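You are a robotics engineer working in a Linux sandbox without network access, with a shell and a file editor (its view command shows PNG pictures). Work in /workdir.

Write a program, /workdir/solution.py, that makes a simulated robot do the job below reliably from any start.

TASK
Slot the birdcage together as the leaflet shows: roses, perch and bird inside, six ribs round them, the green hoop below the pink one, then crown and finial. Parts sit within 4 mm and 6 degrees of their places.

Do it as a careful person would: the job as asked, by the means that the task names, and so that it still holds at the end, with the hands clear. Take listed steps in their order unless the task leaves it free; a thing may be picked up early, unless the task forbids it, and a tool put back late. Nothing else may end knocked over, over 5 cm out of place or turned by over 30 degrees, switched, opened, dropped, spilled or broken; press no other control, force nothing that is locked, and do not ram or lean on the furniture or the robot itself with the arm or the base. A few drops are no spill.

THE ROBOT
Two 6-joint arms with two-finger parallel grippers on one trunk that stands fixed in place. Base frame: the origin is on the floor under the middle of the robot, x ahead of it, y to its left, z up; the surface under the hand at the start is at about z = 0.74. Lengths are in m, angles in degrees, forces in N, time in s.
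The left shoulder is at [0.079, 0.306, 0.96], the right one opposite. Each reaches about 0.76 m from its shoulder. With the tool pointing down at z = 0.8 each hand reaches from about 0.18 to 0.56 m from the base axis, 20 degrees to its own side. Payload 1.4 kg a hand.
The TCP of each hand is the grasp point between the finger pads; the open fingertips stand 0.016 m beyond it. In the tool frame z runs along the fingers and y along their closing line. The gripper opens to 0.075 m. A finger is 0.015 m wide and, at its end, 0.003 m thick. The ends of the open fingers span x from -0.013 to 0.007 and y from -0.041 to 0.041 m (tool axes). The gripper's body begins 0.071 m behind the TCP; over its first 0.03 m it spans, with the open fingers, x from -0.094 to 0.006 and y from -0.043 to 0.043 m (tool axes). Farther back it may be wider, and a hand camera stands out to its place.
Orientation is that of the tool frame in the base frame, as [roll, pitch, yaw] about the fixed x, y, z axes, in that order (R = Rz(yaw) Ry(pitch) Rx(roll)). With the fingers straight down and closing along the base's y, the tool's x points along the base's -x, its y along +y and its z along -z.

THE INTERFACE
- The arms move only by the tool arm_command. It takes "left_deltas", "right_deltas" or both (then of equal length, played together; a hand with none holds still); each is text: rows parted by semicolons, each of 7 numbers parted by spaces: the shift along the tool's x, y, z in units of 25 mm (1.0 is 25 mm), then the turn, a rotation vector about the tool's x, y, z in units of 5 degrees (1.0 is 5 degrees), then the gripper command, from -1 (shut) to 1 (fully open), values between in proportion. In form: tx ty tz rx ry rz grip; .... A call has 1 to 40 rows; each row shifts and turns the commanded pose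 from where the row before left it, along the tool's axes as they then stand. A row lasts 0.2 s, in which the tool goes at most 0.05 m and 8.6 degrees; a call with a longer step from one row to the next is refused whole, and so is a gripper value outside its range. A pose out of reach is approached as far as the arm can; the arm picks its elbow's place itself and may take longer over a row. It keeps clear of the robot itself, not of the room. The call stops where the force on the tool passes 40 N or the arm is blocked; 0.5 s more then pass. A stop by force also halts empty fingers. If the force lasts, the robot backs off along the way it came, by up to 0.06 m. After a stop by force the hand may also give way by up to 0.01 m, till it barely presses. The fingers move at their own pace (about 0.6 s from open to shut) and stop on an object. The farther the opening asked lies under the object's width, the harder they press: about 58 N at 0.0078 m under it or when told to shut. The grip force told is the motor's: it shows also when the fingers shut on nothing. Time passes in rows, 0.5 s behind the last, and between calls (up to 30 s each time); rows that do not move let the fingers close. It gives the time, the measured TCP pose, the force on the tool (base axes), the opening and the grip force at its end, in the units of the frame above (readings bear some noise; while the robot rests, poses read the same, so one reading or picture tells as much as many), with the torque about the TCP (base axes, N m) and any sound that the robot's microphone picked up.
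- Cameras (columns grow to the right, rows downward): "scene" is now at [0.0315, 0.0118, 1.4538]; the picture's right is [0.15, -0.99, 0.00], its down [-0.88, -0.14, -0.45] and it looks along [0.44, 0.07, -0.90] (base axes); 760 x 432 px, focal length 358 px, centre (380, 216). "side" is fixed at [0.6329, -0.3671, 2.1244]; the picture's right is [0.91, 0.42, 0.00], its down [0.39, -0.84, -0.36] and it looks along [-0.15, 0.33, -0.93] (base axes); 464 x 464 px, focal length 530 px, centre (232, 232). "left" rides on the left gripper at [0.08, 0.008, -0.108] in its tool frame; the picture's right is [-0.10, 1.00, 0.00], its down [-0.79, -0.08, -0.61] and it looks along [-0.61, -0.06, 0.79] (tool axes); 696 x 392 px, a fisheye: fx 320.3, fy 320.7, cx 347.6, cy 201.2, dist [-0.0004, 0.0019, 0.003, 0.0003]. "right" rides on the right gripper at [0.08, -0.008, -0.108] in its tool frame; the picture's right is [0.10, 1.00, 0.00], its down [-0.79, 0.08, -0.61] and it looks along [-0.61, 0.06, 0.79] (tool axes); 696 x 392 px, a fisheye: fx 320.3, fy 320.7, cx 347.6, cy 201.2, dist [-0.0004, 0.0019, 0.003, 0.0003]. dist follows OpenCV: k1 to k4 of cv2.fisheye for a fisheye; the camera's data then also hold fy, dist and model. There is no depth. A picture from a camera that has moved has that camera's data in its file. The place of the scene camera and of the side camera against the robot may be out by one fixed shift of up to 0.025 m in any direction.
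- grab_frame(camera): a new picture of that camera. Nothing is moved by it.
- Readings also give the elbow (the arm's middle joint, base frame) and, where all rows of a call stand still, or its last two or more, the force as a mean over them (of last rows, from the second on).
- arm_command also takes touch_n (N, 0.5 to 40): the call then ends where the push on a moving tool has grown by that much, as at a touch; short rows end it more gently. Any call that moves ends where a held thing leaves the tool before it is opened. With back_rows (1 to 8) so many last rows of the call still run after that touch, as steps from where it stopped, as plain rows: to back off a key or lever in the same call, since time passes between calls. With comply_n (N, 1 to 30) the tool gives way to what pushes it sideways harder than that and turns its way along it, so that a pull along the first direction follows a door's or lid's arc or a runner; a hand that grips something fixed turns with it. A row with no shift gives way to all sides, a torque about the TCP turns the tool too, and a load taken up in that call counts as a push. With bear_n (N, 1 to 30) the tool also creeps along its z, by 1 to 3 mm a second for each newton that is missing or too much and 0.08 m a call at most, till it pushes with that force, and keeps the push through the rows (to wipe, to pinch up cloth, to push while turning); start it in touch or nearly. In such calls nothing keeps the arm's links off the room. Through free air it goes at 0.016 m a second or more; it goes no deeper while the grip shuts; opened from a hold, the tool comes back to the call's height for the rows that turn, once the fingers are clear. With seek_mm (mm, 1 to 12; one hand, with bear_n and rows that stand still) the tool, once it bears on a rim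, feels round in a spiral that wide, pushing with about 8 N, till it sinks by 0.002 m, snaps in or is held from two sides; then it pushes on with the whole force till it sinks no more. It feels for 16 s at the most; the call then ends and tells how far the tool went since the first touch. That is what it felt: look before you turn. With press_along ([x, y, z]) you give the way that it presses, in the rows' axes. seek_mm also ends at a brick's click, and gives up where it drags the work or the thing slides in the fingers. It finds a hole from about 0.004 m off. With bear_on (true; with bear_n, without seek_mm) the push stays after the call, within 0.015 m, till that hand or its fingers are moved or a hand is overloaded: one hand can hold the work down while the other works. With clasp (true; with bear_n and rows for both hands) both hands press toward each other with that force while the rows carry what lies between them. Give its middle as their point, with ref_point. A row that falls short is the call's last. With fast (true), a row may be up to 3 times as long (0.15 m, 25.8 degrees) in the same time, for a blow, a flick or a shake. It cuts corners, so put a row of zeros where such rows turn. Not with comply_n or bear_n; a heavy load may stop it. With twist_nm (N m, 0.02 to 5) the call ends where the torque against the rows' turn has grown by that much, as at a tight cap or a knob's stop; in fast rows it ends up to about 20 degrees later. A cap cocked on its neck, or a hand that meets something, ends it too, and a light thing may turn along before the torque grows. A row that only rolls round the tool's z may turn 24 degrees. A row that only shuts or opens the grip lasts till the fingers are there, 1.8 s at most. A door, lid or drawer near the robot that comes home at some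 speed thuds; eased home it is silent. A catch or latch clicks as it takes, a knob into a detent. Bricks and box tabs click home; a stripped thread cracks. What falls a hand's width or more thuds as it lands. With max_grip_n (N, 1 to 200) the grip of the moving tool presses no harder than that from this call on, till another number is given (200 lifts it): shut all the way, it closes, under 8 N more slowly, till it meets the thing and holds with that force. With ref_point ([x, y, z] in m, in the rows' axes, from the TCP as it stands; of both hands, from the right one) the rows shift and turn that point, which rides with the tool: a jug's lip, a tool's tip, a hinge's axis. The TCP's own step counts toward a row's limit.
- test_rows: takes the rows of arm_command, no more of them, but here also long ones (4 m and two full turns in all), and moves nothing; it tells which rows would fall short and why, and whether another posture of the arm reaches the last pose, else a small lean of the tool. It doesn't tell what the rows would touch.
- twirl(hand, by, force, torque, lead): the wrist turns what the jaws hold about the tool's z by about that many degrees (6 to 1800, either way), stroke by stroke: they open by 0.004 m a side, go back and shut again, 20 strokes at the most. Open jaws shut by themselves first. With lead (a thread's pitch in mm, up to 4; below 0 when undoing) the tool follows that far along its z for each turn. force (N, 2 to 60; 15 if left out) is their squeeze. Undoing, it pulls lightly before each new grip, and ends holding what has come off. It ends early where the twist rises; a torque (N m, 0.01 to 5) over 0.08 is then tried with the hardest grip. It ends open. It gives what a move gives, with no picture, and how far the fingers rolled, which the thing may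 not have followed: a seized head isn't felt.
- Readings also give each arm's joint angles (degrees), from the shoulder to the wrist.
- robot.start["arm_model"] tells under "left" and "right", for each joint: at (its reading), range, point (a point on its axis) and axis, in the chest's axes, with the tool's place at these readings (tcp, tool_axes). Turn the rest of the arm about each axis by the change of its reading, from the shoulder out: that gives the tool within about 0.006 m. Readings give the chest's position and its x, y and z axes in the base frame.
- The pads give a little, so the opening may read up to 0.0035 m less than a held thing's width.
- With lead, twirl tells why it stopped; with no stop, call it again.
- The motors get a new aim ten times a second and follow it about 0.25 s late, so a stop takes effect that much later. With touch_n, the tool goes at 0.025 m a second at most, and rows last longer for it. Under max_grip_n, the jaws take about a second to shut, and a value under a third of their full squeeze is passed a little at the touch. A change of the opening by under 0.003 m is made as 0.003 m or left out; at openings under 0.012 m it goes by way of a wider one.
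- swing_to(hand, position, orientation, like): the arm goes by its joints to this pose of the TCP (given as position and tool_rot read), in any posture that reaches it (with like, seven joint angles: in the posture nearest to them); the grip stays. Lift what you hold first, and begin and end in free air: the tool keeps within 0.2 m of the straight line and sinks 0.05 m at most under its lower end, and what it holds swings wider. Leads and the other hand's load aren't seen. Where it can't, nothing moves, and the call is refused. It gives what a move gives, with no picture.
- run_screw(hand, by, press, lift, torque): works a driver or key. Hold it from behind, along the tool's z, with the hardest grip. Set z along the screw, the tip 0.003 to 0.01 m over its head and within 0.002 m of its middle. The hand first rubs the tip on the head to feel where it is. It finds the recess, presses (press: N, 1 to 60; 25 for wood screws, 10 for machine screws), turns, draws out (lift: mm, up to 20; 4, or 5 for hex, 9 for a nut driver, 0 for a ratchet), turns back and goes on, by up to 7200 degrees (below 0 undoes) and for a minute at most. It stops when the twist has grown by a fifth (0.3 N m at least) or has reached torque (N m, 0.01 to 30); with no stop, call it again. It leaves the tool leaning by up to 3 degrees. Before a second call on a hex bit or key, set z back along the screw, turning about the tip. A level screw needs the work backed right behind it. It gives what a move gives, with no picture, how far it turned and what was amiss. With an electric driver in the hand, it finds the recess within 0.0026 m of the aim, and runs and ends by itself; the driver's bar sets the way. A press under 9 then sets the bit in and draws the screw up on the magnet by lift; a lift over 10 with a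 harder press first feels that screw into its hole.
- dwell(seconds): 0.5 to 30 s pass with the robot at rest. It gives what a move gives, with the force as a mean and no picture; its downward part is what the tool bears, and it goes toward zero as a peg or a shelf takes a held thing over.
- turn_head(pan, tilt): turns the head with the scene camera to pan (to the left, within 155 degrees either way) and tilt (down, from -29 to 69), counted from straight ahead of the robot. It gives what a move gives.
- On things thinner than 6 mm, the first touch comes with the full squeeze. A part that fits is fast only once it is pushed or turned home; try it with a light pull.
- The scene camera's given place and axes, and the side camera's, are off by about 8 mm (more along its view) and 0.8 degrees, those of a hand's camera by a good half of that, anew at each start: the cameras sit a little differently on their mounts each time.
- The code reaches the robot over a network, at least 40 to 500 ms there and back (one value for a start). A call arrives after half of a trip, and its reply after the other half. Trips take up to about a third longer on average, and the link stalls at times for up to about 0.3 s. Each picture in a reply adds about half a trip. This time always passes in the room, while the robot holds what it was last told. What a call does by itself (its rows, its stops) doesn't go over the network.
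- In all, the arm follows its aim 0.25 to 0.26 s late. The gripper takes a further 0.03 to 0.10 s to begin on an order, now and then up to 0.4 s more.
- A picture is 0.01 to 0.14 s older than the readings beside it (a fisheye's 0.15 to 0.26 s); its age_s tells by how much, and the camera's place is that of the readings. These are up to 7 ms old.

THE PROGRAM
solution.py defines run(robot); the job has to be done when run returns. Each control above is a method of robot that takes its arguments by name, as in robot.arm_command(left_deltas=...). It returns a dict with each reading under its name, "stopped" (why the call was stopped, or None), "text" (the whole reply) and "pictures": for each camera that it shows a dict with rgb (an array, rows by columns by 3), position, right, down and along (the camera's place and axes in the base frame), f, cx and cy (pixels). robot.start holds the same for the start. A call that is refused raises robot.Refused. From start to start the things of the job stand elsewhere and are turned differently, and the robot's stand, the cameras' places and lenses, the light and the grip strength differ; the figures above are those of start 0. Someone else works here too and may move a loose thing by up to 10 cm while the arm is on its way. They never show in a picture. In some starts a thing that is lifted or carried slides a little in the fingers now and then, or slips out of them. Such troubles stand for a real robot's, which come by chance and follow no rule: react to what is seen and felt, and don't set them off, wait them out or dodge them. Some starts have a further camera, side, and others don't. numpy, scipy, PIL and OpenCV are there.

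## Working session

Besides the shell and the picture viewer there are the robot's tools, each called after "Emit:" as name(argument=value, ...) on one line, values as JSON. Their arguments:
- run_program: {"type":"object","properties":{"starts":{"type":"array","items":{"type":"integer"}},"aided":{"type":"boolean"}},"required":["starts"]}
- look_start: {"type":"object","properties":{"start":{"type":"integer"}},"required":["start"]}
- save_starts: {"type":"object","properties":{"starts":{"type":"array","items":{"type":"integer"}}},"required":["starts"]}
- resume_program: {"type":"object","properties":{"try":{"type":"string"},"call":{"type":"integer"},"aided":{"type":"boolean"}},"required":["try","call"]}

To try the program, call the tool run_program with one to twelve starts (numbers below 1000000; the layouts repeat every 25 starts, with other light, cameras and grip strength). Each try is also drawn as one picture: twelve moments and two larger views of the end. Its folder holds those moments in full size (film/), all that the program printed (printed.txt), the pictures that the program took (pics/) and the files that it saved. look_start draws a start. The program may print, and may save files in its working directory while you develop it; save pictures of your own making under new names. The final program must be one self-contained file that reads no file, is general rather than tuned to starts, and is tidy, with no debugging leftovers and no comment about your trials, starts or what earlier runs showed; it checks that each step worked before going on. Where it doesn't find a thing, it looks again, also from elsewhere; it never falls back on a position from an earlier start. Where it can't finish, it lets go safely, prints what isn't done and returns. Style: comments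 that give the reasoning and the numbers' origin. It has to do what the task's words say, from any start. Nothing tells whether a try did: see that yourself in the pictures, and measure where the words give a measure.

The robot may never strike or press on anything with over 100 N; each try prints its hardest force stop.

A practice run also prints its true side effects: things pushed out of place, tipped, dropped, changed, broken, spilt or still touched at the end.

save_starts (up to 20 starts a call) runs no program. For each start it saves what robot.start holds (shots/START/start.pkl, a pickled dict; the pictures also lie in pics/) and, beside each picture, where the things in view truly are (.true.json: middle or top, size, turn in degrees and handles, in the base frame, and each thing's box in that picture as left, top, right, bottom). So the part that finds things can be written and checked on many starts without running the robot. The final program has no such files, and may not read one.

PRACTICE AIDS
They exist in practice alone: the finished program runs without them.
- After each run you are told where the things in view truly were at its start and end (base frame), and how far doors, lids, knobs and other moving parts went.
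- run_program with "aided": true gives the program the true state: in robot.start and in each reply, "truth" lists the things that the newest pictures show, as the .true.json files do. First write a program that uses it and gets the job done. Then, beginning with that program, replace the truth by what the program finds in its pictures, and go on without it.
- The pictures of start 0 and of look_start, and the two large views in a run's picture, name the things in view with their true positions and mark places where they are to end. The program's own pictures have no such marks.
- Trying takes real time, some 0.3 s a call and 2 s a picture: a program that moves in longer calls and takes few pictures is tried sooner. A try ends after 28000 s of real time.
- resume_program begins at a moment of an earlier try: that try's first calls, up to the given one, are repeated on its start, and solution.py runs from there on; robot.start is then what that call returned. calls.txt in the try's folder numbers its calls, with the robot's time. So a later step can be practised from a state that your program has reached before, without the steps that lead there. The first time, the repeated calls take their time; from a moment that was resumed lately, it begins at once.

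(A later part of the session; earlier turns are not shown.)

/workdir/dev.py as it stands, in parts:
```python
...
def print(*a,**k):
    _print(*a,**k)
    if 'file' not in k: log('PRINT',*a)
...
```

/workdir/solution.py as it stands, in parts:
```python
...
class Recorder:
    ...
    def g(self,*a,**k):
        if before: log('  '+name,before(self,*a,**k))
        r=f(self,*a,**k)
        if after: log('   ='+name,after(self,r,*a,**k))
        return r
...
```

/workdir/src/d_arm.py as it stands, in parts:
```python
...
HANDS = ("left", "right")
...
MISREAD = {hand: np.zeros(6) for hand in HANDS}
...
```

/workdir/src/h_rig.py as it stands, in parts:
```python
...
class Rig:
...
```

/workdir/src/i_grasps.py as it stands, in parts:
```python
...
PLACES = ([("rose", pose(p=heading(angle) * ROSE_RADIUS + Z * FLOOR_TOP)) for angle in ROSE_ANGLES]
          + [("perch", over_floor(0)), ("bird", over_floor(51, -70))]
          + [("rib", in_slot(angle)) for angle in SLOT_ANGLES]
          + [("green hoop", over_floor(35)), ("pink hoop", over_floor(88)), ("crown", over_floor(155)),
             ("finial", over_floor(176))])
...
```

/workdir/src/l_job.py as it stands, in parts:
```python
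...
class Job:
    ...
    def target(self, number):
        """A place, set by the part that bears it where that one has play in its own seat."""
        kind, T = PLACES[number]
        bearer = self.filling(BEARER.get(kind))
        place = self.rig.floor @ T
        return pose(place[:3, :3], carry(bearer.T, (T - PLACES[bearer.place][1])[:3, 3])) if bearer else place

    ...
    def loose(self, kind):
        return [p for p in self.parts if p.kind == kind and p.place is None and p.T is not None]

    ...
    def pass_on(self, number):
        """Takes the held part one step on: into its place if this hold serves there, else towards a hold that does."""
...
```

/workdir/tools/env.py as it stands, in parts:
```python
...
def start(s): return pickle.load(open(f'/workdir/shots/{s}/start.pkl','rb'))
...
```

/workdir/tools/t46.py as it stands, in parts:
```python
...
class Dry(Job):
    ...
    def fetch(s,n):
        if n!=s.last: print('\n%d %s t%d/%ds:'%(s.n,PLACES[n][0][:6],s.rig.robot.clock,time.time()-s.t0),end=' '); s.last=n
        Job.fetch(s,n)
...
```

```bash
cd /workdir && export OMP_NUM_THREADS=1 OPENBLAS_NUM_THREADS=1 && cat tools/t48.py && cat build.py && cat dev.py && cat exp.py && (time python tools/t48.py 18s62 477 484) 2>&1 | tail -30
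```

```text
# smoke test: replays the pictures of a run into the present code. usage: t48.py RUN state...
exec(open('/workdir/tools/t46.py').read().split("class NoError")[0])
import traceback
os.chdir('/tmp')
_d=open('/workdir/dev.py').read(); exec(_d[_d.index('def restore'):_d.index('_init=Job')])
run_=sys.argv[1]
class Replay(Bot):
    def __init__(s): s.n=s.rows=0; s.trace=[]; s.clock=0; s.block=dict.fromkeys(HANDS,0.)
    def set(s,rd): s.T={h:read_pose(rd,h) for h in HANDS}; s.w={h:rd[h+'_grip_width']*1000 for h in HANDS}
    def grab_frame(s,camera):
        for k in range(s.shots+1,s.shots+6):
            d=load(run_,k)
            if d['cam']==camera: break
        else: raise SystemExit('no shot')
        s.shots=k; s.set(d['read']); J.rig.reply=s.reply(); J.rig.aim={h:J.rig.reading(h) for h in HANDS}; print('shot',k,camera[0],end='; ')
        return dict(pictures={camera:d['pic']})
_co=Job.close_on
def close_on(s,p,st): s.rig.robot.block[st.hand]=st.grasp.width; h=_co(s,p,st); s.rig.robot.block[OTHER[st.hand]]=0; return h
Job.close_on=close_on
_lg=Job.let_go
def let_go(s,st): s.rig.robot.block[st.hand]=0; _lg(s,st)
Job.let_go=let_go
_m=Job.measure
def measure(s,*w):
    r=_m(s,*w); print('measure %.2f'%s.hold.worth,[v.located for v in r],ps(s.hold.part.T)); return r
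Job.measure=measure
for n in map(int,sys.argv[2:]):
    R=Replay(); J=restore('%s/state%04d.pkl'%(rundir(run_),n),R) if False else None
    d=pickle.load(open('%s/state%04d.pkl'%(rundir(run_),n),'rb')); d.setdefault('job',{}); d['rig'].setdefault('floor',np.eye(4)); d['job'].setdefault('failed',[]); d['job'].setdefault('last_pick',np.eye(4)); d['job'].setdefault('audit_due',False)
    if d['hold']: d['hold'].setdefault('plain',True); d['hold'].setdefault('worth',1.); d['hold'].setdefault('troubles',0)
    pickle.dump(d,open('/tmp/st.pkl','wb')); J=restore('/tmp/st.pkl',R); R.set(J.rig.reply); J.failed=[]
    if J.hold: R.block[J.hold.hand]=J.hold.width
    number=next(k for k in range(15) if not J.filling(k)); print('\n== state',n,number,PLACES[number][0])
    try:
        for _ in range(4):
            if J.filling(number): break
            try: J.pass_on(number) if J.hold else J.fetch(number)
            except Trouble as e: print('TROUBLE',e); J.regain(); break
        if not J.hold: J.audit(); print('audit',[(p.kind,p.amiss) for p in J.parts if p.place is not None])
    except SystemExit as e: print(e)
    except Exception: traceback.print_exc()
"""build.py [dev]: solution.py = the src files in order; with dev, the recorder is appended."""
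import glob,sys
text=''.join(open(f).read().rstrip('\n')+'\n\n\n' for f in sorted(glob.glob('/workdir/src/*.py'))).rstrip('\n')+'\n'
if 'dev' in sys.argv:
    dev=open('/workdir/dev.py').read(); dev=dev[dev.index('cv2.setNumThreads'):]
    text='import os\nos.environ["OMP_NUM_THREADS"]="1"; os.environ["OPENBLAS_NUM_THREADS"]="1"\n'+text+'\n\nimport pickle,time,sys,traceback\n'+dev+'\n'+open('/workdir/exp.py').read()+'''
_inner=run
def run(robot):
    try: _inner(Recorder(robot))
    except Exception:
        log(traceback.format_exc()); raise
'''
open('/workdir/solution.py','w').write(text); compile(text,'solution.py','exec'); print(text.count('\n'),'lines')
"""Development harness: loads src, records every call."""
import glob,pickle,time,sys,os,traceback
os.environ['OMP_NUM_THREADS']='1'; os.environ['OPENBLAS_NUM_THREADS']='1'
for _f in sorted(glob.glob('/workdir/src/*.py')): exec(compile(open(_f).read(),_f,'exec'))
cv2.setNumThreads(1)
np.set_printoptions(precision=1,suppress=True,linewidth=200)
_log=open('log.txt','a'); _t0=time.time()
def log(*a):
    print('%5.0f'%(time.time()-_t0),*[('%.2f'%x if isinstance(x,(float,np.floating)) else x) for x in a],file=_log,flush=True)
_print=print
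def print(*a,**k):
    _print(*a,**k)
    if 'file' not in k: log('PRINT',*a)
class Recorder:
    def __init__(s,robot): s._r=robot; s.start=robot.start; s.Refused=robot.Refused; s.calls=0; s.shots=0; s.last=robot.start; s.truth=robot.start.get('truth'); s.f=open('calls.pkl','ab')
    def __getattr__(s,name):
        def call(**k):
            r=getattr(s._r,name)(**k); s.calls+=1
            if r.get('truth'): s.truth=r['truth']
            pickle.dump((name,k,{a:b for a,b in r.items() if a not in('pictures','text')}),s.f); s.f.flush()
            if name=='grab_frame':
                s.shots+=1; s.pic=r['pictures'][k['camera']]
            elif name!='test_rows':
                s.last=r; h='left' if 'left_deltas' in k else 'right'
                o={a:b for a,b in k.items() if not a.endswith('deltas')}
                snd=[l for l in r['text'].split('\n') if 'sound' in l.lower() or 'heard' in l.lower()]
                log('     #%d'%s.calls,name[:3],h[0],k.get(h+'_deltas','').count(';')+1,o or '','F',np.array(r[h+'_wrist_force']).round(0),'w %.1f/%.0fN'%(r[h+'_grip_width']*1000,r[h+'_grip_force']),r['stopped'] or '',*snd,*['SHORT %s'%v for x,v in r.items() if 'reach' in x],*['LEANT '+x for x in r if 'leant' in x])
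            return r
        return call
JOB=None
def th(T): z=T[:3,2]; return '%d/%d/r%d'%(round(angle_between(z,-Z)),round(np.degrees(np.arctan2(z[1],z[0]))),round(T[2,0]*10))
def gs(s): return '%s w%s @%s %s open %s c%.1f'%(s.hand[0],s.grasp and s.grasp.width,s.grasp and carry(s.grasp.G,Z*7).round().astype(int).tolist(),th(s.tool) if s.tool is not None else '',s.opening,s.cost)
def ps(T): return 'None' if T is None else '%s tilt %.1f yaw %.1f'%(T[:3,3],angle_between(T[:3,2],Z),np.degrees(np.arctan2(T[1,0],T[0,0]))) + (' axis %.0f'%np.degrees(np.arctan2(T[1,2],T[0,2])) if T[2,2]<.95 else '')
_look=Rig.look
def look(self,cam,things,cage):
    before=self.tool(cam) if cam in HANDS else None; b0=self.anchor; v=_look(self,cam,things,cage); r=self.robot; v.n=r.shots
    pic=dict(r.pic); pic['rgb']=np.asarray(pic['rgb'],np.uint8)
    pickle.dump(dict(pic=pic,cam=cam,read={k:x for k,x in r.last.items() if k not in('pictures','text')},T=v.T,tool=getattr(v,'tool',None),located=v.located,white=self.white[cam],opening=getattr(v,'opening',0),board=self.board,floor=self.floor,truth=r.truth,call=r.calls,
        screens=[(round(self.opening(h)),self.tool(h)) for h in HANDS],arms=v.arms,parts=[(p.kind,p.T,p.place) for p in JOB.parts],hold=JOB.hold and (JOB.hold.hand,JOB.parts.index(JOB.hold.part),JOB.hold.P)),open('shot%03d.pkl'%r.shots,'wb'))
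    log('     #%d'%r.calls,'shot',r.shots,cam[0],'' if getattr(v,'has_mat',1) else 'NOMAT','NOT LOCATED' if not v.located else '' if before is None else step_between(before,v.tool),'' if b0 is self.anchor else 'BOARD MOVED %s'%step_between(b0,self.anchor)); return v
Rig.look=look
def wrap(name,before=None,after=None):
    f=getattr(Job,name)
    def g(self,*a,**k):
        if before: log('  '+name,before(self,*a,**k))
        r=f(self,*a,**k)
        if after: log('   ='+name,after(self,r,*a,**k))
        return r
    setattr(Job,name,g)
def save(J,tag):
    g=J.rig; h=J.hold
    d=dict(misread=MISREAD,calls=g.robot.calls,shots=g.robot.shots,rig={k:v for k,v in vars(g).items() if k not in('robot','first_views','finger_views','error','reply')},reply={k:v for k,v in g.reply.items() if k!='pictures'},
      error={k:vars(e) for k,e in g.error.items()},parts=[{k:v for k,v in vars(p).items() if k not in('solid','views')} for p in J.parts],hold=h and dict(vars(h),part=J.parts.index(h.part)),
      job={k:v for k,v in vars(J).items() if k not in('rig','hold','parts')})
    pickle.dump(d,open('state%04d.pkl'%g.robot.calls,'wb')); return '%s [state %d] t=%.0f'%(tag,g.robot.calls,g.reply['clock'])
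def restore(path,robot):
    global JOB
    d=pickle.load(open(path,'rb')); J=JOB=Job.__new__(Job); g=J.rig=Rig.__new__(Rig); vars(g).update({'anchor':d['rig']['board'],'blocked':False,**d['rig']}); g.robot=robot; g.reply=robot.last=d['reply']; g.first_views=[]; g.finger_views={h:[None]*4 for h in HANDS}
    MISREAD.update(d.get('misread',{})); robot.calls,robot.shots=d['calls'],d['shots']; g.error={}; vars(J).update({'last_pick':np.eye(4),**d['job']})
    for k,e in d['error'].items(): g.error[k]=ArmError.__new__(ArmError); vars(g.error[k]).update(e)
    J.parts=[Part(p['kind']) for p in d['parts']]
    for p,q in zip(J.parts,d['parts']): vars(p).update(q)
    J.hold=None
    if d['hold']: J.hold=Hold.__new__(Hold); vars(J.hold).update(d['hold']); J.hold.part=J.parts[d['hold']['part']]
    return J
_init=Job.__init__
def init(self,robot):
    global JOB
    JOB=self; _init(self,robot); log('board',ps(self.rig.board))
Job.__init__=init
_n=[None]
def mark(J,n):
    if n!=_n[0]: _n[0]=n; log('FILL',n,PLACES[n][0],'t=%.0f'%J.rig.reply['clock'])
    return save(J,'')
wrap('fetch',mark); wrap('pass_on',mark); wrap('audit',lambda J:save(J,''))
_refit=Job.refit
def refit(J,p,*a):
    f=_refit(J,p,*a); log('   =refit',p.kind,'sup %.2f n %d'%(f.support,f.count),'off',(f.T-PLACES[p.place][1])[:3,3] if p.place is not None else '',np.round(difference(p.kind,PLACES[p.place][1],f.T)[1],1) if p.place is not None else ps(f.T)); return f
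Job.refit=refit
wrap('pick',lambda J,p,s:'%s at %s: %s'%(p.kind,ps(p.T),gs(s)))
wrap('sight',None,lambda J,r,p,v:'%s %s'%(r,ps(p.T)))
wrap('hand_over',lambda J,m:'giver %s %s taker %s c%.1f'%(th(m.giver_tool),m.giver_tool[:3,3].round(),gs(m.taker),m.cost))
wrap('set_down',lambda J,s:gs(s)); wrap('put_down',lambda J:'')
wrap('insert',lambda J,n,s:gs(s))
wrap('search',lambda J,kind=None,earlier=():kind,lambda J,r,*a,**k:'lost %s'%[p.kind for p in J.lost()])
wrap('watch',None,lambda J,r,h,*a:'%s %s %s'%(r,th(J.rig.tool(h)),J.rig.tool(h)[:3,3].round()))
_measure=Job.measure
def measure(J,*w):
    P=J.hold.P; r=_measure(J,*w); h=J.hold; kind=h.part.kind; T=h.part.T
    n=next((k for k in range(len(PLACES)) if not J.filling(k)),0); tip=carry(T,-Z*ENTRY[kind]*(kind in PEG_DEPTH or kind=='rib'))-J.target(n)[:3,3]
    log('   =measure sup %.2f dP %s'%(h.worth,step_between(P,h.P)),'tip %s h %.1f lean %s'%(tip[:2],T[2,3]-J.target(n)[2,3],(turn_of(swing(Z,T[:3,2]))[:2] if kind in ROUND else min((step_between(J.target(n)@t,T)[3:] for t in twins(kind)),key=np.linalg.norm))) if np.hypot(*tip[:2])<25 else ps(T))
    return r
Job.measure=measure
_fc=Job.follow_cage
def follow_cage(J,v):
    f=J.rig.floor; _fc(J,v)
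    if J.rig.floor is not f: log('   CAGE MOVED',ps(J.rig.floor))
Job.follow_cage=follow_cage
_gr=grow_route
def grow_route(*a):
    r=_gr(*a); log('   RRT',r and len(r),r and '%.0f deg'%np.abs(np.diff(r,axis=0)).max(1).sum()); return r
wrap('push',lambda J,h:h)
wrap('verify',None,lambda J,r,p,n,v:'%s off %s'%(p.kind,np.round(difference(p.kind,J.target(n),p.T),1)))
PATIENCE=1500
_run=run
def run(robot):
    if robot.start['clock']>0:
        J=restore(open('/workdir/resume.txt').read().strip(),robot); J.assemble(); J.finish()
    else: _run(robot)
shot 198 r; shot 199 l; measure 0.60 [True, True] [  2.2   2.7 208.9] tilt 6.7 yaw -59.5
shot 200 r; shot 201 l; measure 0.53 [True, True] [  1.8   0.4 206.6] tilt 3.2 yaw -59.6
shot 202 r; shot 203 l; measure 0.58 [True, True] [  2.4  -0.8 205.3] tilt 2.3 yaw -59.5
shot 204 r; shot 205 l; measure 0.54 [True, True] [  3.5   3.4 205.6] tilt 3.2 yaw -59.3
shot 206 r; shot 207 l; measure 0.54 [True, True] [  3.4   0.2 205.8] tilt 0.9 yaw -59.4
shot 208 r; shot 209 l; measure 0.59 [True, True] [  3.3  -2.9 204.9] tilt 0.7 yaw -59.5
shot 210 r; shot 211 l; measure 0.60 [True, True] [  2.6  -4.9 204.1] tilt 1.9 yaw -59.7
shot 212 r; shot 213 l; measure 0.61 [True, True] [  3.   -7.1 204. ] tilt 2.6 yaw -59.6
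shot 214 r; shot 215 l; measure 0.60 [True, True] [  3.5  -9.6 204.9] tilt 2.8 yaw -59.4
shot 216 r; shot 217 l; measure 0.58 [True, True] [  3.8 -12.9 204.6] tilt 2.8 yaw -59.5
TROUBLE the finial doesn't go into its place

== state 484 14 finial
shot 194 r; shot 195 l; measure 0.70 [True, True] [  1.1  -3.  219.9] tilt 0.7 yaw -59.7
shot 196 r; shot 197 l; measure 0.57 [True, True] [  1.5  -0.9 208.6] tilt 5.2 yaw -59.6
shot 198 r; shot 199 l; measure 0.60 [True, True] [  2.2   2.8 208.9] tilt 6.7 yaw -59.5
shot 200 r; shot 201 l; measure 0.53 [True, True] [  1.8   0.3 206.6] tilt 3.1 yaw -59.7
shot 202 r; shot 203 l; measure 0.58 [True, True] [  2.4  -0.9 205.3] tilt 2.4 yaw -59.5
shot 204 r; shot 205 l; measure 0.54 [True, True] [  3.5   3.3 205.6] tilt 3.1 yaw -59.3
shot 206 r; shot 207 l; measure 0.54 [True, True] [  3.4   0.2 205.8] tilt 1.0 yaw -59.3
shot 208 r; shot 209 l; measure 0.58 [True, True] [  3.2  -3.  204.7] tilt 1.0 yaw -59.4
shot 210 r; shot 211 l; measure 0.59 [True, True] [  2.6  -5.  204. ] tilt 2.1 yaw -59.6
shot 212 r; shot 213 l; measure 0.62 [True, True] [  3.   -6.9 204. ] tilt 2.7 yaw -59.5
shot 214 r; shot 215 l; measure 0.60 [True, True] [  3.5  -9.6 204.9] tilt 2.8 yaw -59.4
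shot 216 r; shot 217 l; measure 0.59 [True, True] [  3.8 -12.9 204.6] tilt 2.7 yaw -59.6
TROUBLE the finial doesn't go into its place

real	1m45.251s
user	1m30.438s
sys	0m1.942s
```

```bash
cd /workdir && export OMP_NUM_THREADS=1 OPENBLAS_NUM_THREADS=1 && ls runs/018_start57/state* | tr '\n' ' ' | sed 's/runs.018_start57.state//g; s/.pkl//g'; echo; (time python tools/t48.py 15s39 5 110) 2>&1 | tail -30; cat dry/a.txt
```

```text
0005 0013 0028 0036 0052 0061 0067 0074 0090 0098 0104 0112 0128 0134 0138 0140 0147 0163 0171 0186 0190 0198 0216 0224 0242 0250 0267 0274 0292 0299 0315 0323 0344 0351 0369 0375 0393 0400 0421 0427 0450 0458 0481 0489 0508 

== state 5 0 rose
shot 4 r; shot 5 r; measure 0.68 [True] [-173.7  304.1   35.7] tilt 4.5 yaw -0.0
shot 6 r; shot 7 l; measure 0.83 [True, True] [14.5 25.9 45. ] tilt 1.4 yaw -30.3
shot 8 r; shot 9 l; measure 0.83 [True, True] [14.3 26.5 35.6] tilt 1.4 yaw -30.1
shot 10 r; shot 11 l; measure 0.70 [True, True] [13.9 24.6 25.1] tilt 1.7 yaw -30.4
shot 12 r; shot 13 l; shot 17 l; shot 18 r; audit [('rose', False)]

== state 110 4 bird
shot 48 r; shot 49 r; measure 1.00 [True] [-173.9  -84.3   48.5] tilt 111.4 yaw -125.1
shot 50 r; shot 51 l; measure 1.00 [True, True] [ -0.6  33.  123.7] tilt 119.3 yaw -75.5
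TROUBLE it can't be made out how the bird lies in the fingers
shot 53 l; shot 54 r; audit [('rose', False), ('rose', False), ('rose', False), ('perch', False)]

real	0m54.400s
user	0m49.649s
sys	0m1.350s
2 {'left': array([ 1., -1.,  3., -3.,  0., -1.]), 'right': array([-0.,  1., -3.,  3., -0.,  1.])}

2 rose t4/1s: PICK r r w27 @[-2,0,16] 40/60/r-6 o45 c1.2 -> in 41/61/r-6 o45 c1.6 
2 rose t32/6s: PICK r r w27 @[-2,0,16] 50/135/r-8 o45 c1.3 -> in 51/89/r-8 o45 c2.0 
2 rose t60/11s: PICK r l w27 @[-2,0,16] 50/-105/r-8 o45 c1.8 -> in 49/-14/r-8 o45 c2.0 
2 perch t89/17s: PICK p l w16 @[-4,0,47] 21/100/r4 o34 c2.9 -> in 70/-62/r-9 o34 c1.3 
2 bird t121/22s: PICK b r w2 @[-23,6,17] 25/152/r4 o20 c3.7 -> in 84/79/r-4 o20 c8.5 [RRT 3 111 2s] PICK b r w22 @[1,0,14] 30/-25/r-5 o40 c1.5 -> in 32/110/r-5 o40 c1.6 
2 rib t181/42s: PICK r l w4 @[0,0,95] 15/0/r-3 o22 c1.4 -> in 17/-90/r-3 o22 c5.5 [RRT 4 63 0s] PICK r r w4 @[-6,0,115] 30/90/r-5 o22 c1.3 [RRT 3 63 0s] -> in 29/29/r-5 o22 c1.0 
2 rib t246/54s: PICK r l w4 @[-3,0,121] 30/0/r-5 o22 c1.5 -> in 31/-91/r-5 o22 c5.8 [RRT 4 61 1s] PICK r r w4 @[-5,0,95] 15/90/r-3 o22 c1.6 -> in 16/-30/r-3 o22 c1.8 [RRT 4 108 1s] 
2 rib t309/69s: PICK r r w4 @[1,0,70] 45/0/r-7 o22 c1.1 [RRT 3 35 0s] -> in 45/90/r-7 o22 c1.1 
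2 rib t342/77s: PICK r r w4 @[1,0,70] 45/0/r-7 o22 c1.1 -> in 43/30/r-7 o22 c1.2 
2 rib t373/84s: PICK r l w4 @[1,0,70] 45/0/r-7 o22 c1.1 -> in 45/-29/r-7 o22 c1.1 
2 rib t400/90s: PICK r l w4 @[1,0,70] 45/0/r-7 o22 c0.9 -> in 45/-91/r-7 o22 c1.1 
2 green  t423/94s: PICK g r w14 @[-96,0,8] 35/0/r-6 o32 c2.9 -> in 36/1/r-6 o32 c1.9 
2 pink h t459/100s: PICK p r w14 @[-89,0,5] 30/0/r-5 o32 c2.2 -> in 31/1/r-5 o32 c1.1 
2 crown t484/105s: PICK c r w55 @[2,0,12] 22/-134/r3 o73 c2.3 -> in 20/-28/r3 o73 c4.1 
2 finial t515/109s: PICK f l w16 @[-3,0,17] 40/-105/r-6 o34 c1.7 -> in 45/-76/r-7 o34 c1.3 
2 DONE 15/15 clock 557 calls 238 rows 1836 pics 188 cpu 116
```

```bash
cd /workdir && cat tools/t46.py; cat src/k_plan.py
```

```text
# kinematic dry run with travel. usage: t46.py [-v] layouts...
exec(open('/workdir/tools/env.py').read())
PIC=start(0)['pictures']; BASE={h:View(PIC[h]) for h in HANDS}
class Bot:
    Refused=KeyError
    def __init__(s,st): s.T={h:read_pose(st,h) for h in HANDS}; s.w=dict.fromkeys(HANDS,75.); s.block=dict.fromkeys(HANDS,0.); s.clock=0; s.n=0; s.rows=0; s.trace=[]
    def reply(s):
        r=dict(stopped=None,clock=s.clock)
        for h in HANDS: r.update({h+'_position':s.T[h][:3,3]/1000,h+'_tool_rot':Rotation.from_matrix(s.T[h][:3,:3]).as_euler('xyz',degrees=True),h+'_grip_width':s.w[h]/1000,h+'_wrist_force':[0,0,1]})
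        return r
    def arm_command(s,**k):
        h='left' if 'left_deltas' in k else 'right'; rows=np.array([x.split() for x in k[h+'_deltas'].split(';')],float)
        for r in rows:
            assert np.linalg.norm(r[:3])*25<50 and np.linalg.norm(r[3:6])*5<8.6
            T=s.T[h]@pose(turn(r[3:6]*5),r[:3]*25); q=joints_for(h,T)[0]
            if min((q-JOINT_LOW).min(),(JOINT_HIGH-q).min())<0: print('[OUT OF REACH',h,q.round(),']',end=' '); s.clock+=2; return dict(s.reply(),**{'out of reach':'short'})
            s.T[h]=T; s.w[h]=max((r[6]+1)*37.5,s.block[h]); s.trace.append((h,s.T[h]))
        s.clock+=.2*len(rows)+.8; s.n+=1; s.rows+=len(rows); return s.reply()
class NoError:
    last_joints=np.zeros(6)
    def __init__(s,h,dq): s.h,s.dq=h,dq
    def true_pose(s,r): return chain(s.h,joints_for(s.h,r)[0]+s.dq)[2],np.eye(6)
    def reading_for(s,T): return chain(s.h,joints_for(s.h,T)[0]-s.dq)[2]
    def moved_to(s,r): pass
class FakeRig(Rig):
    def __init__(s,n,board):
        s.robot=Bot(start(n)); s.reply=s.robot.reply(); s.board=s.anchor=board; s.blocked=False; s.floor=np.eye(4); s.error={h:NoError(h,DICE.normal(0,[.7,1,1,1.5,1.7,2.5])+DICE.normal(0,3.5)*np.array([0,-.65,1,-1.1,0,0])) for h in HANDS}; MISREAD.update({h:s.error[h].dq+DICE.normal(0,.8,6) for h in HANDS}); giving_poses.cache_clear(); print(n,{h:e.dq.round() for h,e in s.error.items()}); s.mount=MOUNT; s.aim={h:s.reading(h) for h in HANDS}; s.asked=dict.fromkeys(HANDS,WIDEST); s.pics=0
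    def look(s,h,things=(),cage=()):
        v=copy.copy(BASE[h]); s._expect(h,v); v.located=True; s.pics+=1; return v
def levelled(k,T): return at_rest(k,T,T[:3,3]+Z*100)
def gs(s): return '%s w%d @%s %s o%d c%.1f'%(s.hand[0],s.grasp.width,str(carry(s.grasp.G,Z*7).round().astype(int).tolist()).replace(' ',''),th(s.tool),s.opening,s.cost)
_fw=find_way; _gr=grow_route
def grow_route(*a):
    t=time.time(); r=_gr(*a); print('[RRT %s %s %.0fs]'%(r and len(r),r and round(np.abs(np.diff(r,axis=0)).max(1).sum()),time.time()-t),end=' '); return r
def find_way(*a):
    if len(a)==8: print('[HALF]',end=' ')
    return _fw(*a)
class Dry(Job):
    def __init__(s,n):
        d=pickle.load(open('/workdir/layouts/%d.pkl'%n,'rb')); s.rig=FakeRig(n,nudged(d['board'],np.r_[DICE.normal(0,3,3),0,0,DICE.normal(0,.6)])); s.hold=None; s.last_pick=None; s.failed=[]; s.audit_due=False; s.parts=[Part(k) for k,_ in PLACES]; s.n=n; s.last=None; s.t0=time.time()
        for k,T in d['parts']+[('rib',T) for T in IN_RACK]+list(ON_RAILS.items()): s.lost(k)[0].T=levelled(k,T)
        for h in HANDS: s.park(h)
    def sight(s,p,v): p.T=levelled(p.kind,p.T); return True
    def refit(s,p,*a): return Fit(p.T,np.eye(6),.9,100,.9)
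    def follow_cage(s,v): pass
    def measure(s,*w):
        h=s.hold; g=s.rig; T=g.tool(h.hand)@h.P
        if s.goal is not None and T[2,3]<s.goal: g.robot.T[h.hand]=shifted(g.robot.T[h.hand],Z*(s.goal-T[2,3])); g.reply=g.robot.reply(); g.aim[h.hand]=g.reading(h.hand)
        s.things(); return [s.look(c) for c in (h.hand,*w)]
    goal=None
    def close_on(s,p,st): s.rig.robot.block[st.hand]=st.grasp.width; h=Job.close_on(s,p,st); s.rig.robot.block[OTHER[st.hand]]=0; k=.4 if p.solid.radius>50 else 1; h.P=nudged(h.P,DICE.normal(0,[1,.3,1,1*k,2.5*k,1*k]),Z*7); return h
    def let_go(s,st): s.rig.robot.block[st.hand]=0; Job.let_go(s,st)
    def fetch(s,n):
        if n!=s.last: print('\n%d %s t%d/%ds:'%(s.n,PLACES[n][0][:6],s.rig.robot.clock,time.time()-s.t0),end=' '); s.last=n
        Job.fetch(s,n)
    def pick(s,p,st): print('PICK',p.kind[0],gs(st),end=' '); Job.pick(s,p,st)
    def hand_over(s,m): print('-> meet %.1f'%m.cost,th(m.giver_tool),gs(m.taker),end=' '); Job.hand_over(s,m)
    def put_down(s): print('[PUT DOWN]',end=' '); Job.put_down(s)
    def set_down(s,st): print('-> down',th(st.tool),end=' '); Job.set_down(s,st)
    def insert(s,n,st):
        print('-> in',th(st.tool),'o%d c%.1f'%(st.opening,st.cost),end=' '); s.goal=(st.tool@inverse(st.grasp.G))[2,3]
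        try: Job.insert(s,n,st)
        finally: s.goal=None
    def watch(s,*a):
        r=Job.watch(s,*a)
        if not r: print('[NO WATCH]',end=' ')
        return r
    def search(s,kind=None,earlier=()): raise SystemExit('search')
    def regain(s):
        s.tr=getattr(s,'tr',0)+1; Job.regain(s)
        if s.tr>6: raise SystemExit('too many')
def fit_solid(solid,T,*a,**k): return Fit(T,np.eye(6),.9,100,.9)
if __name__=='__main__':
  for n in [int(a) for a in sys.argv[1:] if a.isdigit()]:
    DICE=np.random.default_rng(n); J=Dry(n%25)
    try: J.assemble(); J.finish()
    except SystemExit as e: print(e)
    b=J.rig.robot; print('\n%d DONE %d/15 clock %d calls %d rows %d pics %d cpu %d'%(n,sum(p.place is not None for p in J.parts),b.clock,b.n,b.rows,J.rig.pics,time.time()-J.t0),flush=True)
# ----------------------------------------------------------------------------------------------
# Planning. A part goes to its place in the hand that picks it up if one grasp serves at both ends;
# else it is stood where, and turned as, it can be taken better, or it changes hands in the air.
# ----------------------------------------------------------------------------------------------

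PICK_LIFT = 30
SIGHT = np.array([-0.33, 0, 0.94])        # in the tool: the camera's best line of sight, clear of the fingertips

Meeting = collections.namedtuple("Meeting", "cost hold giver_tool taker")
Relay = collections.namedtuple("Relay", "cost hold stance")


def either_hand(room, *what):
    return sorted((stance for hand in HANDS for stance in stances(room, hand, *what)), key=lambda s: s.cost)


def direct_pick(picks, placings):
    """The cheapest pick whose hand and grasp also serve at the place, as (cost, pick), or None."""
    best = best_of_each(placings)
    pairs = [(pick.cost + best[key].cost, pick) for key, pick in best_of_each(picks).items() if key in best]
    return min(pairs, key=lambda pair: pair[0], default=None)


@functools.lru_cache(2)
def giving_poses(hand):
    """Easy poses in the space that both arms share (base frame), with a cost that keeps the part low over the table."""
    turns = [tool_turn(*angles) for angles in itertools.product(range(-180, 180, 20), (15, 35, 55, 75), range(-90, 91, 30))]
    spots = np.array(list(itertools.product((290, 345, 400), range(-160, 161, 80), (830, 870, 920, 980))), float)
    poses = np.tile(np.eye(4), (len(spots), len(turns), 1, 1))
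    poses[..., :3, :3], poses[..., :3, 3] = turns, spots[:, None]
    poses = poses.reshape(-1, 4, 4)
    reach = np.minimum(*(joints_for(hand, T)[1] for T in (poses, backed(poses))))
    poses, reach = poses[reach > 15], reach[reach > 15]
    return poses, 25 / np.minimum(reach, 35) + (poses[:, 2, 3] - 830) / 100 + (400 - poses[:, 0, 3]) / 150


def gap_between_grippers(relative, widths):
    """The least gap while the taker comes in open and shuts, and the giver opens. relative: taker in giver."""
    gap = np.inf
    for giver, taker, back in ((SPARE, 0, 0), (0, SPARE, 0), (0, SPARE, 18), (0, 0, 0), (SPARE, 0, -18)):
        (a, r), (b, s) = (gripper_balls(round(min(w + spare, WIDEST))) for w, spare in zip(widths, (giver, taker)))
        gap = min(gap, (cdist(a + Z * min(back, 0), carry(relative, b - Z * max(back, 0))) - r[:, None] - s).min())
        if gap < 4:
            break
    return gap


def near_any(poses, others, mm, degrees):
    """Which of an array of poses lie within so many mm and degrees of one of the others."""
    others = np.reshape(others, (-1, 4, 4))
    cosines = (np.einsum("aij,bij->ab", poses[:, :3, :3], others[:, :3, :3]) - 1) / 2
    return ((cdist(poses[:, :3, 3], others[:, :3, 3]) < mm) & (cosines > np.cos(np.radians(degrees)))).any(1)


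def blindness(eyes, points):
    """A cost for each pose of a hand's camera that misses its point, or has too little mat in view to be located by it."""
    mat = np.tile(np.mgrid[-200:141:40, -440:441:40, :1].reshape(3, -1).T, (len(eyes), 1, 1))
    seen = (np.concatenate([points[:, None], mat], 1) - eyes[:, None, :3, 3]) @ eyes[:, :3, :3]
    outside = np.maximum(angle_between(seen, seen * [1, 0, 1]) - 33, angle_between(seen * [1, 0, 1], Z) - 53)
    steradians = 40 ** 2 * eyes[:, 2, 3] * np.sum((outside[:, 1:] < 0) / np.linalg.norm(seen[:, 1:], axis=-1) ** 3, 1)
    return np.clip(outside[:, 0] / 10, 0, 2) + 1.2 * (steradians < 0.12)


def find_meeting(room, kind, holds, takings, shunned=()):
    """The best way to pass a part from one of the holds to one of the takings of the other hand, or None.

    shunned are tool poses that the giver keeps away from."""
    solid, turns = SOLIDS[kind], twins(kind)[::3 if kind in ROUND else 1]
    pairs = [(hold.cost + taking.cost, hold, taking, inverse(hold.grasp.G) @ twin @ taking.grasp.G)
             for hold in best_of_each(holds).values() for taking in best_of_each(takings).values()
             if hold.hand != taking.hand for twin in turns]
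    # Two grippers can't come from nearly the same side; and the further apart they hold, the safer.
    pairs = sorted((p for p in pairs if p[3][2, 2] < 0.6), key=lambda p: p[0] + 30 / (10 + np.linalg.norm(p[3][:3, 3])))
    givers, found, tried = {}, [], 0
    for cost, hold, taking, relative in pairs[:3000]:
        gap = gap_between_grippers(relative, (hold.grasp.width, taking.grasp.width))
        if gap < 4:
            continue
        if hold.hand not in givers:
            poses, costs = giving_poses(hold.hand)
            poses = inverse(room.board) @ poses
            clear = room.roughly_clear(poses, 20) & ~near_any(poses, shunned, 70, 35)
            givers[hold.hand] = poses[clear], costs[clear]
        poses, costs = givers[hold.hand]
        takers = poses @ relative
        reach = np.minimum(*(joints_for(taking.hand, room.board @ T)[1] for T in (takers, backed(takers))))
        those = np.nonzero(reach > 12)[0]
        those = those[room.roughly_clear(takers[those], 20) & room.roughly_clear(backed(takers[those]), 15)]
        # The taker's camera should have the mat behind the part, and not the bright wall.
        costs = cost + 15 / min(gap, 25) + costs + 25 / np.clip(reach, 1, 35) + 1.5 * (takers[:, 2, :3] @ SIGHT + 1)
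        opening, load = min(taking.grasp.width + SPARE, WIDEST), (solid, inverse(hold.grasp.G))
        for k in those[np.argsort(costs[those])[:12]]:
            (a, r), (b, s) = (arm_balls(hand, room.board, T[None], WIDEST) for hand, T in ((hold.hand, poses[k]), (taking.hand, takers[k])))
            arms_apart = gaps_to_arm(a[:, r > 20], r[r > 20], (b[0, s > 20], s[s > 20])).min() > 10
            if (arms_apart and room.clearance(hold.hand, np.array([poses[k], backed(poses[k])]), 40, load).min() > 18
                    and room.clearance(taking.hand, np.array([takers[k], backed(takers[k])]), opening).min() > 15):
                found.append(Meeting(costs[k], hold, poses[k], taking._replace(tool=takers[k], opening=opening, away=-takers[k, :3, 2])))
                break
        tried += 1
        if len(found) >= 8 or tried > (40 if found else 200):
            break
    return min(found, key=lambda m: m.cost, default=None)


def go_betweens(kind, held, placings):
    """Holds of the other hand that leave room both for the present hold and for one that serves at the place."""
    def go_together(a, b):
        relatives = inverse(a.G) @ twins(kind)[::3 if kind in ROUND else 1] @ b.G
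        return any(T[2, 2] < 0 and gap_between_grippers(T, (a.width, b.width)) > 6 for T in relatives)

    onward = [s.grasp for s in best_of_each(placings).values() if s.hand == held.hand][:6]
    return [Stance(g.cost / 2, OTHER[held.hand], g, None, None, None) for g in GRASPS[kind]
            if go_together(held.grasp, g) and any(go_together(g, last) for last in onward)]


def free_spots(room, kind):
    """Places on the bare mat with room round them, those midway between the arms first, no two close together."""
    radius = min(SOLIDS[kind].radius, 35)
    spots = np.array([(x, y, 0.0) for x in range(-190, 121, 15) for y in range(-400, 401, 15)])
    spots = spots[in_box(spots, MAT, -radius - 8)]
    space = room.tree.query(spots)[0] - radius
    base = carry(room.board, spots)
    cost = np.hypot((base[:, 0] - 400) / 120, base[:, 1] / 200) + 15 / np.clip(space, 1, 40)
    chosen = []
    for k in np.argsort(cost):
        if space[k] > 8 and all(np.linalg.norm(spots[k] - spot) > 70 for spot in chosen):
            chosen.append(spots[k])
    return chosen[:7]


def find_relay(room, kind, holds, placings, rests, margin=1.0):
    """The best way to set a part down, from one of the holds and in one of the rests, to be taken straight to its place."""
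    solid, found = SOLIDS[kind], []
    holds, placing_grasps = best_of_each(holds), list({id(s.grasp): s.grasp for s in placings}.values())[:16]
    for number, spot in enumerate(free_spots(room, kind)):
        for rest in rests:
            for yaw in range(0, 1 if kind in ROUND and abs(rest[2, 2]) > 0.99 else 360, 30):
                R = turn(Z * yaw) @ rest
                T = pose(R, spot - (R @ solid.middle) * [1, 1, 0] - Z * (solid.all_corners @ R[2]).min())
                onward = direct_pick(either_hand(room, kind, T, PICK_LIFT, placing_grasps), placings)
                for hand in {hand for hand, _ in holds} if onward else ():
                    grasps = [hold.grasp for hold in holds.values() if hold.hand == hand][:8]
                    for stance in stances(room, hand, kind, T, PICK_LIFT, grasps, margin)[:20]:
                        hold = holds[hand, id(stance.grasp)]
                        found.append(Relay(hold.cost + stance.cost + onward[0] + 0.2 * number, hold, stance))
        if found:
            break
    return min(found, key=lambda r: r.cost, default=None)


def find_put_down(room, hand, kind, P, opening):
    """The stance that brings a held part lowest onto a free spot of the mat, however it then tips over, or None."""
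    solid, found = SOLIDS[kind], []
    turns = np.array([tool_turn(*angles) for angles in itertools.product(range(-180, 180, 20), range(0, 81, 10), range(-90, 91, 30))])
    corners, middle = place_all(np.array([pose(R) for R in turns]), carry(P, solid.all_corners)), turns @ carry(P, solid.middle)
    lowest = corners[..., 2].min(1)
    for number, spot in enumerate(free_spots(room, kind)):
        tools = np.tile(np.eye(4), (len(turns), 1, 1))
        tools[:, :3, :3], tools[:, :3, 3] = turns, spot - np.c_[middle[:, :2], lowest]
        those = np.nonzero(np.minimum(*(joints_for(hand, room.board @ T)[1] for T in (tools, backed(tools)))) > 7)[0]
        those = those[room.roughly_clear(tools[those], 3)]
        costs = (middle[:, 2] - lowest) / 10 + turns[:, 2, 2] + 0.3 * number
        those = those[np.argsort(costs[those])[:60]]
        those = those[np.minimum(room.clearance(hand, tools[those], opening, (solid, P)),
                                 room.clearance(hand, backed(tools[those]), opening)) > 2]
        found += [Stance(costs[k], hand, None, tools[k], opening, -turns[k, :, 2]) for k in those[:1]]
    return min(found, key=lambda s: s.cost, default=None)


def at_rest(kind, T, eye):
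    """A fitted pose of a loose part, set right by what is known of how things lie. eye is where it was seen from."""
    solid, axis = SOLIDS[kind], T[:3, 2]
    if kind in ROUND:
        # Its spin is free, and is chosen so that its y is level. A tilt that is close to a rest is that rest.
        tilt, level = angle_between(axis, Z), np.ptp(support_under(carry(T, solid.skin(5.0)))) == 0
        rest = min((rest[1] for rest in RESTS[kind]), key=lambda rest: abs(rest - tilt))
        tilt = rest if abs(rest - tilt) < 5 and (level or rest % 180 == 0) else tilt
        R = turn(Z * np.degrees(np.arctan2(axis[1], axis[0])) * (tilt % 180 != 0)) @ turn(Y * tilt)
        T = pose(R, carry(T, solid.middle) - R @ solid.middle)
    if kind in PEG_DEPTH and axis[2] > 0.97 and T[2, 3] - support_under(T[:3, 3]) < 4:
        return T                                                                # its peg is in a hole
    # A picture tells the distance least well, so the part slides along the line of sight till it just touches.
    points = carry(T, np.vstack([solid.skin(), solid.all_corners]))
    sunk, afloat = ((points[:, 2] - support_under(points, grow)).min() for grow in (-2.5, 2.5))
    sight = unit(eye - T[:3, 3])
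    return shifted(T, -(sunk if -8 < sunk < 0 else afloat if 0 < afloat < 3 else 0) * sight / max(sight[2], 0.5))


def vantages(room, hand, now, points, screens, balls, across, shunned):
    """Tool poses from which a hand's camera sees these points past screens and balls, best first.

    With across, a direction from which another camera looks, the best ones look at right angles to that.
    shunned are tool poses to keep away from."""
    turns = np.array([tool_turn(*angles) for angles in itertools.product(range(-180, 180, 15), range(0, 61, 12))])
    poses, costs, middle = [], [], points.mean(0)
    for distance, aside in itertools.product((170, 220, 270, 330, 400), (0, -0.4, 0.4)):
        sight = turns @ unit(SIGHT + Y * aside)
        T = np.tile(np.eye(4), (len(turns), 1, 1))
        T[:, :3, :3], T[:, :3, 3] = turns, middle - distance * sight - turns @ MOUNT[hand][:3, 3]
        cost = distance / 100 + abs(aside) + np.abs(angle_between(sight, -Z) - (30 if across is None else 55)) / 30
        poses.append(T), costs.append(cost + (0 if across is None else 3 * (sight @ unit(across)) ** 2))
    poses, costs = np.concatenate(poses), np.concatenate(costs)
    joints, reach = joints_for(hand, room.board @ poses)
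    costs += np.abs(joints - joints_for(hand, room.board @ now)[0]).max(1) / 100 + near_any(poses, shunned, 60, 20)
    those = np.nonzero(reach > 8)[0]
    those = those[room.roughly_clear(poses[those], 22)]
    those = those[np.argsort(costs[those])[:150]]
    costs[those] += blindness(poses[those] @ MOUNT[hand], np.tile(middle, (len(those), 1)))
    those = those[np.argsort(costs[those])]
    those = those[room.clearance(hand, poses[those], 50) > 20][:40]
    for k in those:
        costs[k] += 4 * (1 - in_sight(carry(poses[k], MOUNT[hand][:3, 3]), points, screens, balls).mean())
    return poses[those[np.argsort(costs[those])]]
```

```bash
cd /workdir && export OMP_NUM_THREADS=1 OPENBLAS_NUM_THREADS=1 && cat > tools/t70.py <<'E'
exec(open('/workdir/tools/env.py').read())
class R:
    def __init__(s,n): s.start=start(n)
for n in (0,9,18,20):
    t=time.time(); g=Rig(R(n)); print(n,g.board[:3,3].round(1),[ (v.located,getattr(v,'has_mat',None)) for v in g.first_views],{h:MISREAD[h].round(1) for h in HANDS},'%.1fs'%(time.time()-t))
E
python tools/t70.py
cat > tools/t71.py <<'E'
# rack-return path of put_down
__name__='x'
exec(open('/workdir/tools/t46.py').read())
for n in (1,12):
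    DICE=np.random.default_rng(n); J=Dry(n)
    for k in range(5):
        p=J.loose(PLACES[k][0])[0]; p.T=J.target(k); p.place=k
    J.fetch(5); J.hold.troubles=4; J.pass_on(5); print('\nhold',J.hold,[ (p.T[:3,3].round(),p.place) for p in J.parts if p.kind=='rib'])
E
python tools/t71.py; cat dry/a.txt | grep -E "DONE|PUT DOWN|OUT OF|Trying|NO WATCH" | cut -c1-250
```

```text
0 [430.5  64.2 746.1] [(True, True), (True, True), (np.True_, True)] {'left': array([ 1.7,  0.9, -1.4, -0.5, -2.6,  1.5]), 'right': array([ 2. , -0.7,  1.1, -0.1, -2.2,  1.1])} 6.3s
9 [433.7 -80.5 744.8] [(True, True), (True, True), (np.True_, True)] {'left': array([ 1.3, -1. ,  0.7, -0.7, -2.1,  3.3]), 'right': array([ 0.2,  0.2, -0.3,  0.8, -0.1, -0.7])} 5.7s
18 [479.8 -29.5 747. ] [(True, True), (True, True), (np.True_, True)] {'left': array([ 2.9, -1.2,  1. , -0.8, -3. ,  2.2]), 'right': array([ 0.5,  1.1, -1.4,  2.7, -1.5,  0.7])} 5.4s
20 [434.7 -81.4 745. ] [(True, True), (True, True), (np.True_, True)] {'left': array([ 0.1,  0.8, -0.9,  1.6,  0.3,  0.3]), 'right': array([-0.9,  1.1, -1.1,  1.8,  1.1, -1.7])} 5.2s
1 {'left': array([ 1.,  0., -0.,  1.,  1.,  1.]), 'right': array([ 0., -0., -1.,  0.,  1.,  0.])}

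1 rib t3/0s: PICK r r w4 @[1,0,70] 45/0/r-7 o22 c1.1 [PUT DOWN] -> in 46/1/r-7 o22 c1.1 
hold None [(array([-14., 145.,  20.]), None), (array([-14., 191.,  20.]), None), (array([-14., 237.,  20.]), None), (array([-14., 283.,  20.]), None), (array([-14., 329.,  20.]), None), (array([-14., 375.,  20.]), None)]
12 {'left': array([ 1., -1., -1., -2., -0.,  2.]), 'right': array([ 0., -4.,  3., -5.,  3.,  2.])}

12 rib t4/0s: PICK r r w4 @[1,0,70] 45/0/r-7 o22 c1.1 [PUT DOWN] -> in 45/-1/r-7 o22 c1.1 
hold None [(array([-14., 145.,  20.]), None), (array([-14., 191.,  20.]), None), (array([-14., 237.,  20.]), None), (array([-14., 283.,  20.]), None), (array([-14., 329.,  20.]), None), (array([-14., 375.,  20.]), None)]
2 DONE 15/15 clock 557 calls 238 rows 1836 pics 188 cpu 116
4 DONE 15/15 clock 514 calls 223 rows 1682 pics 178 cpu 107
```

```bash
cd /workdir && cp -r src src_v6
python build.py dev
```

```text
2711 lines
```

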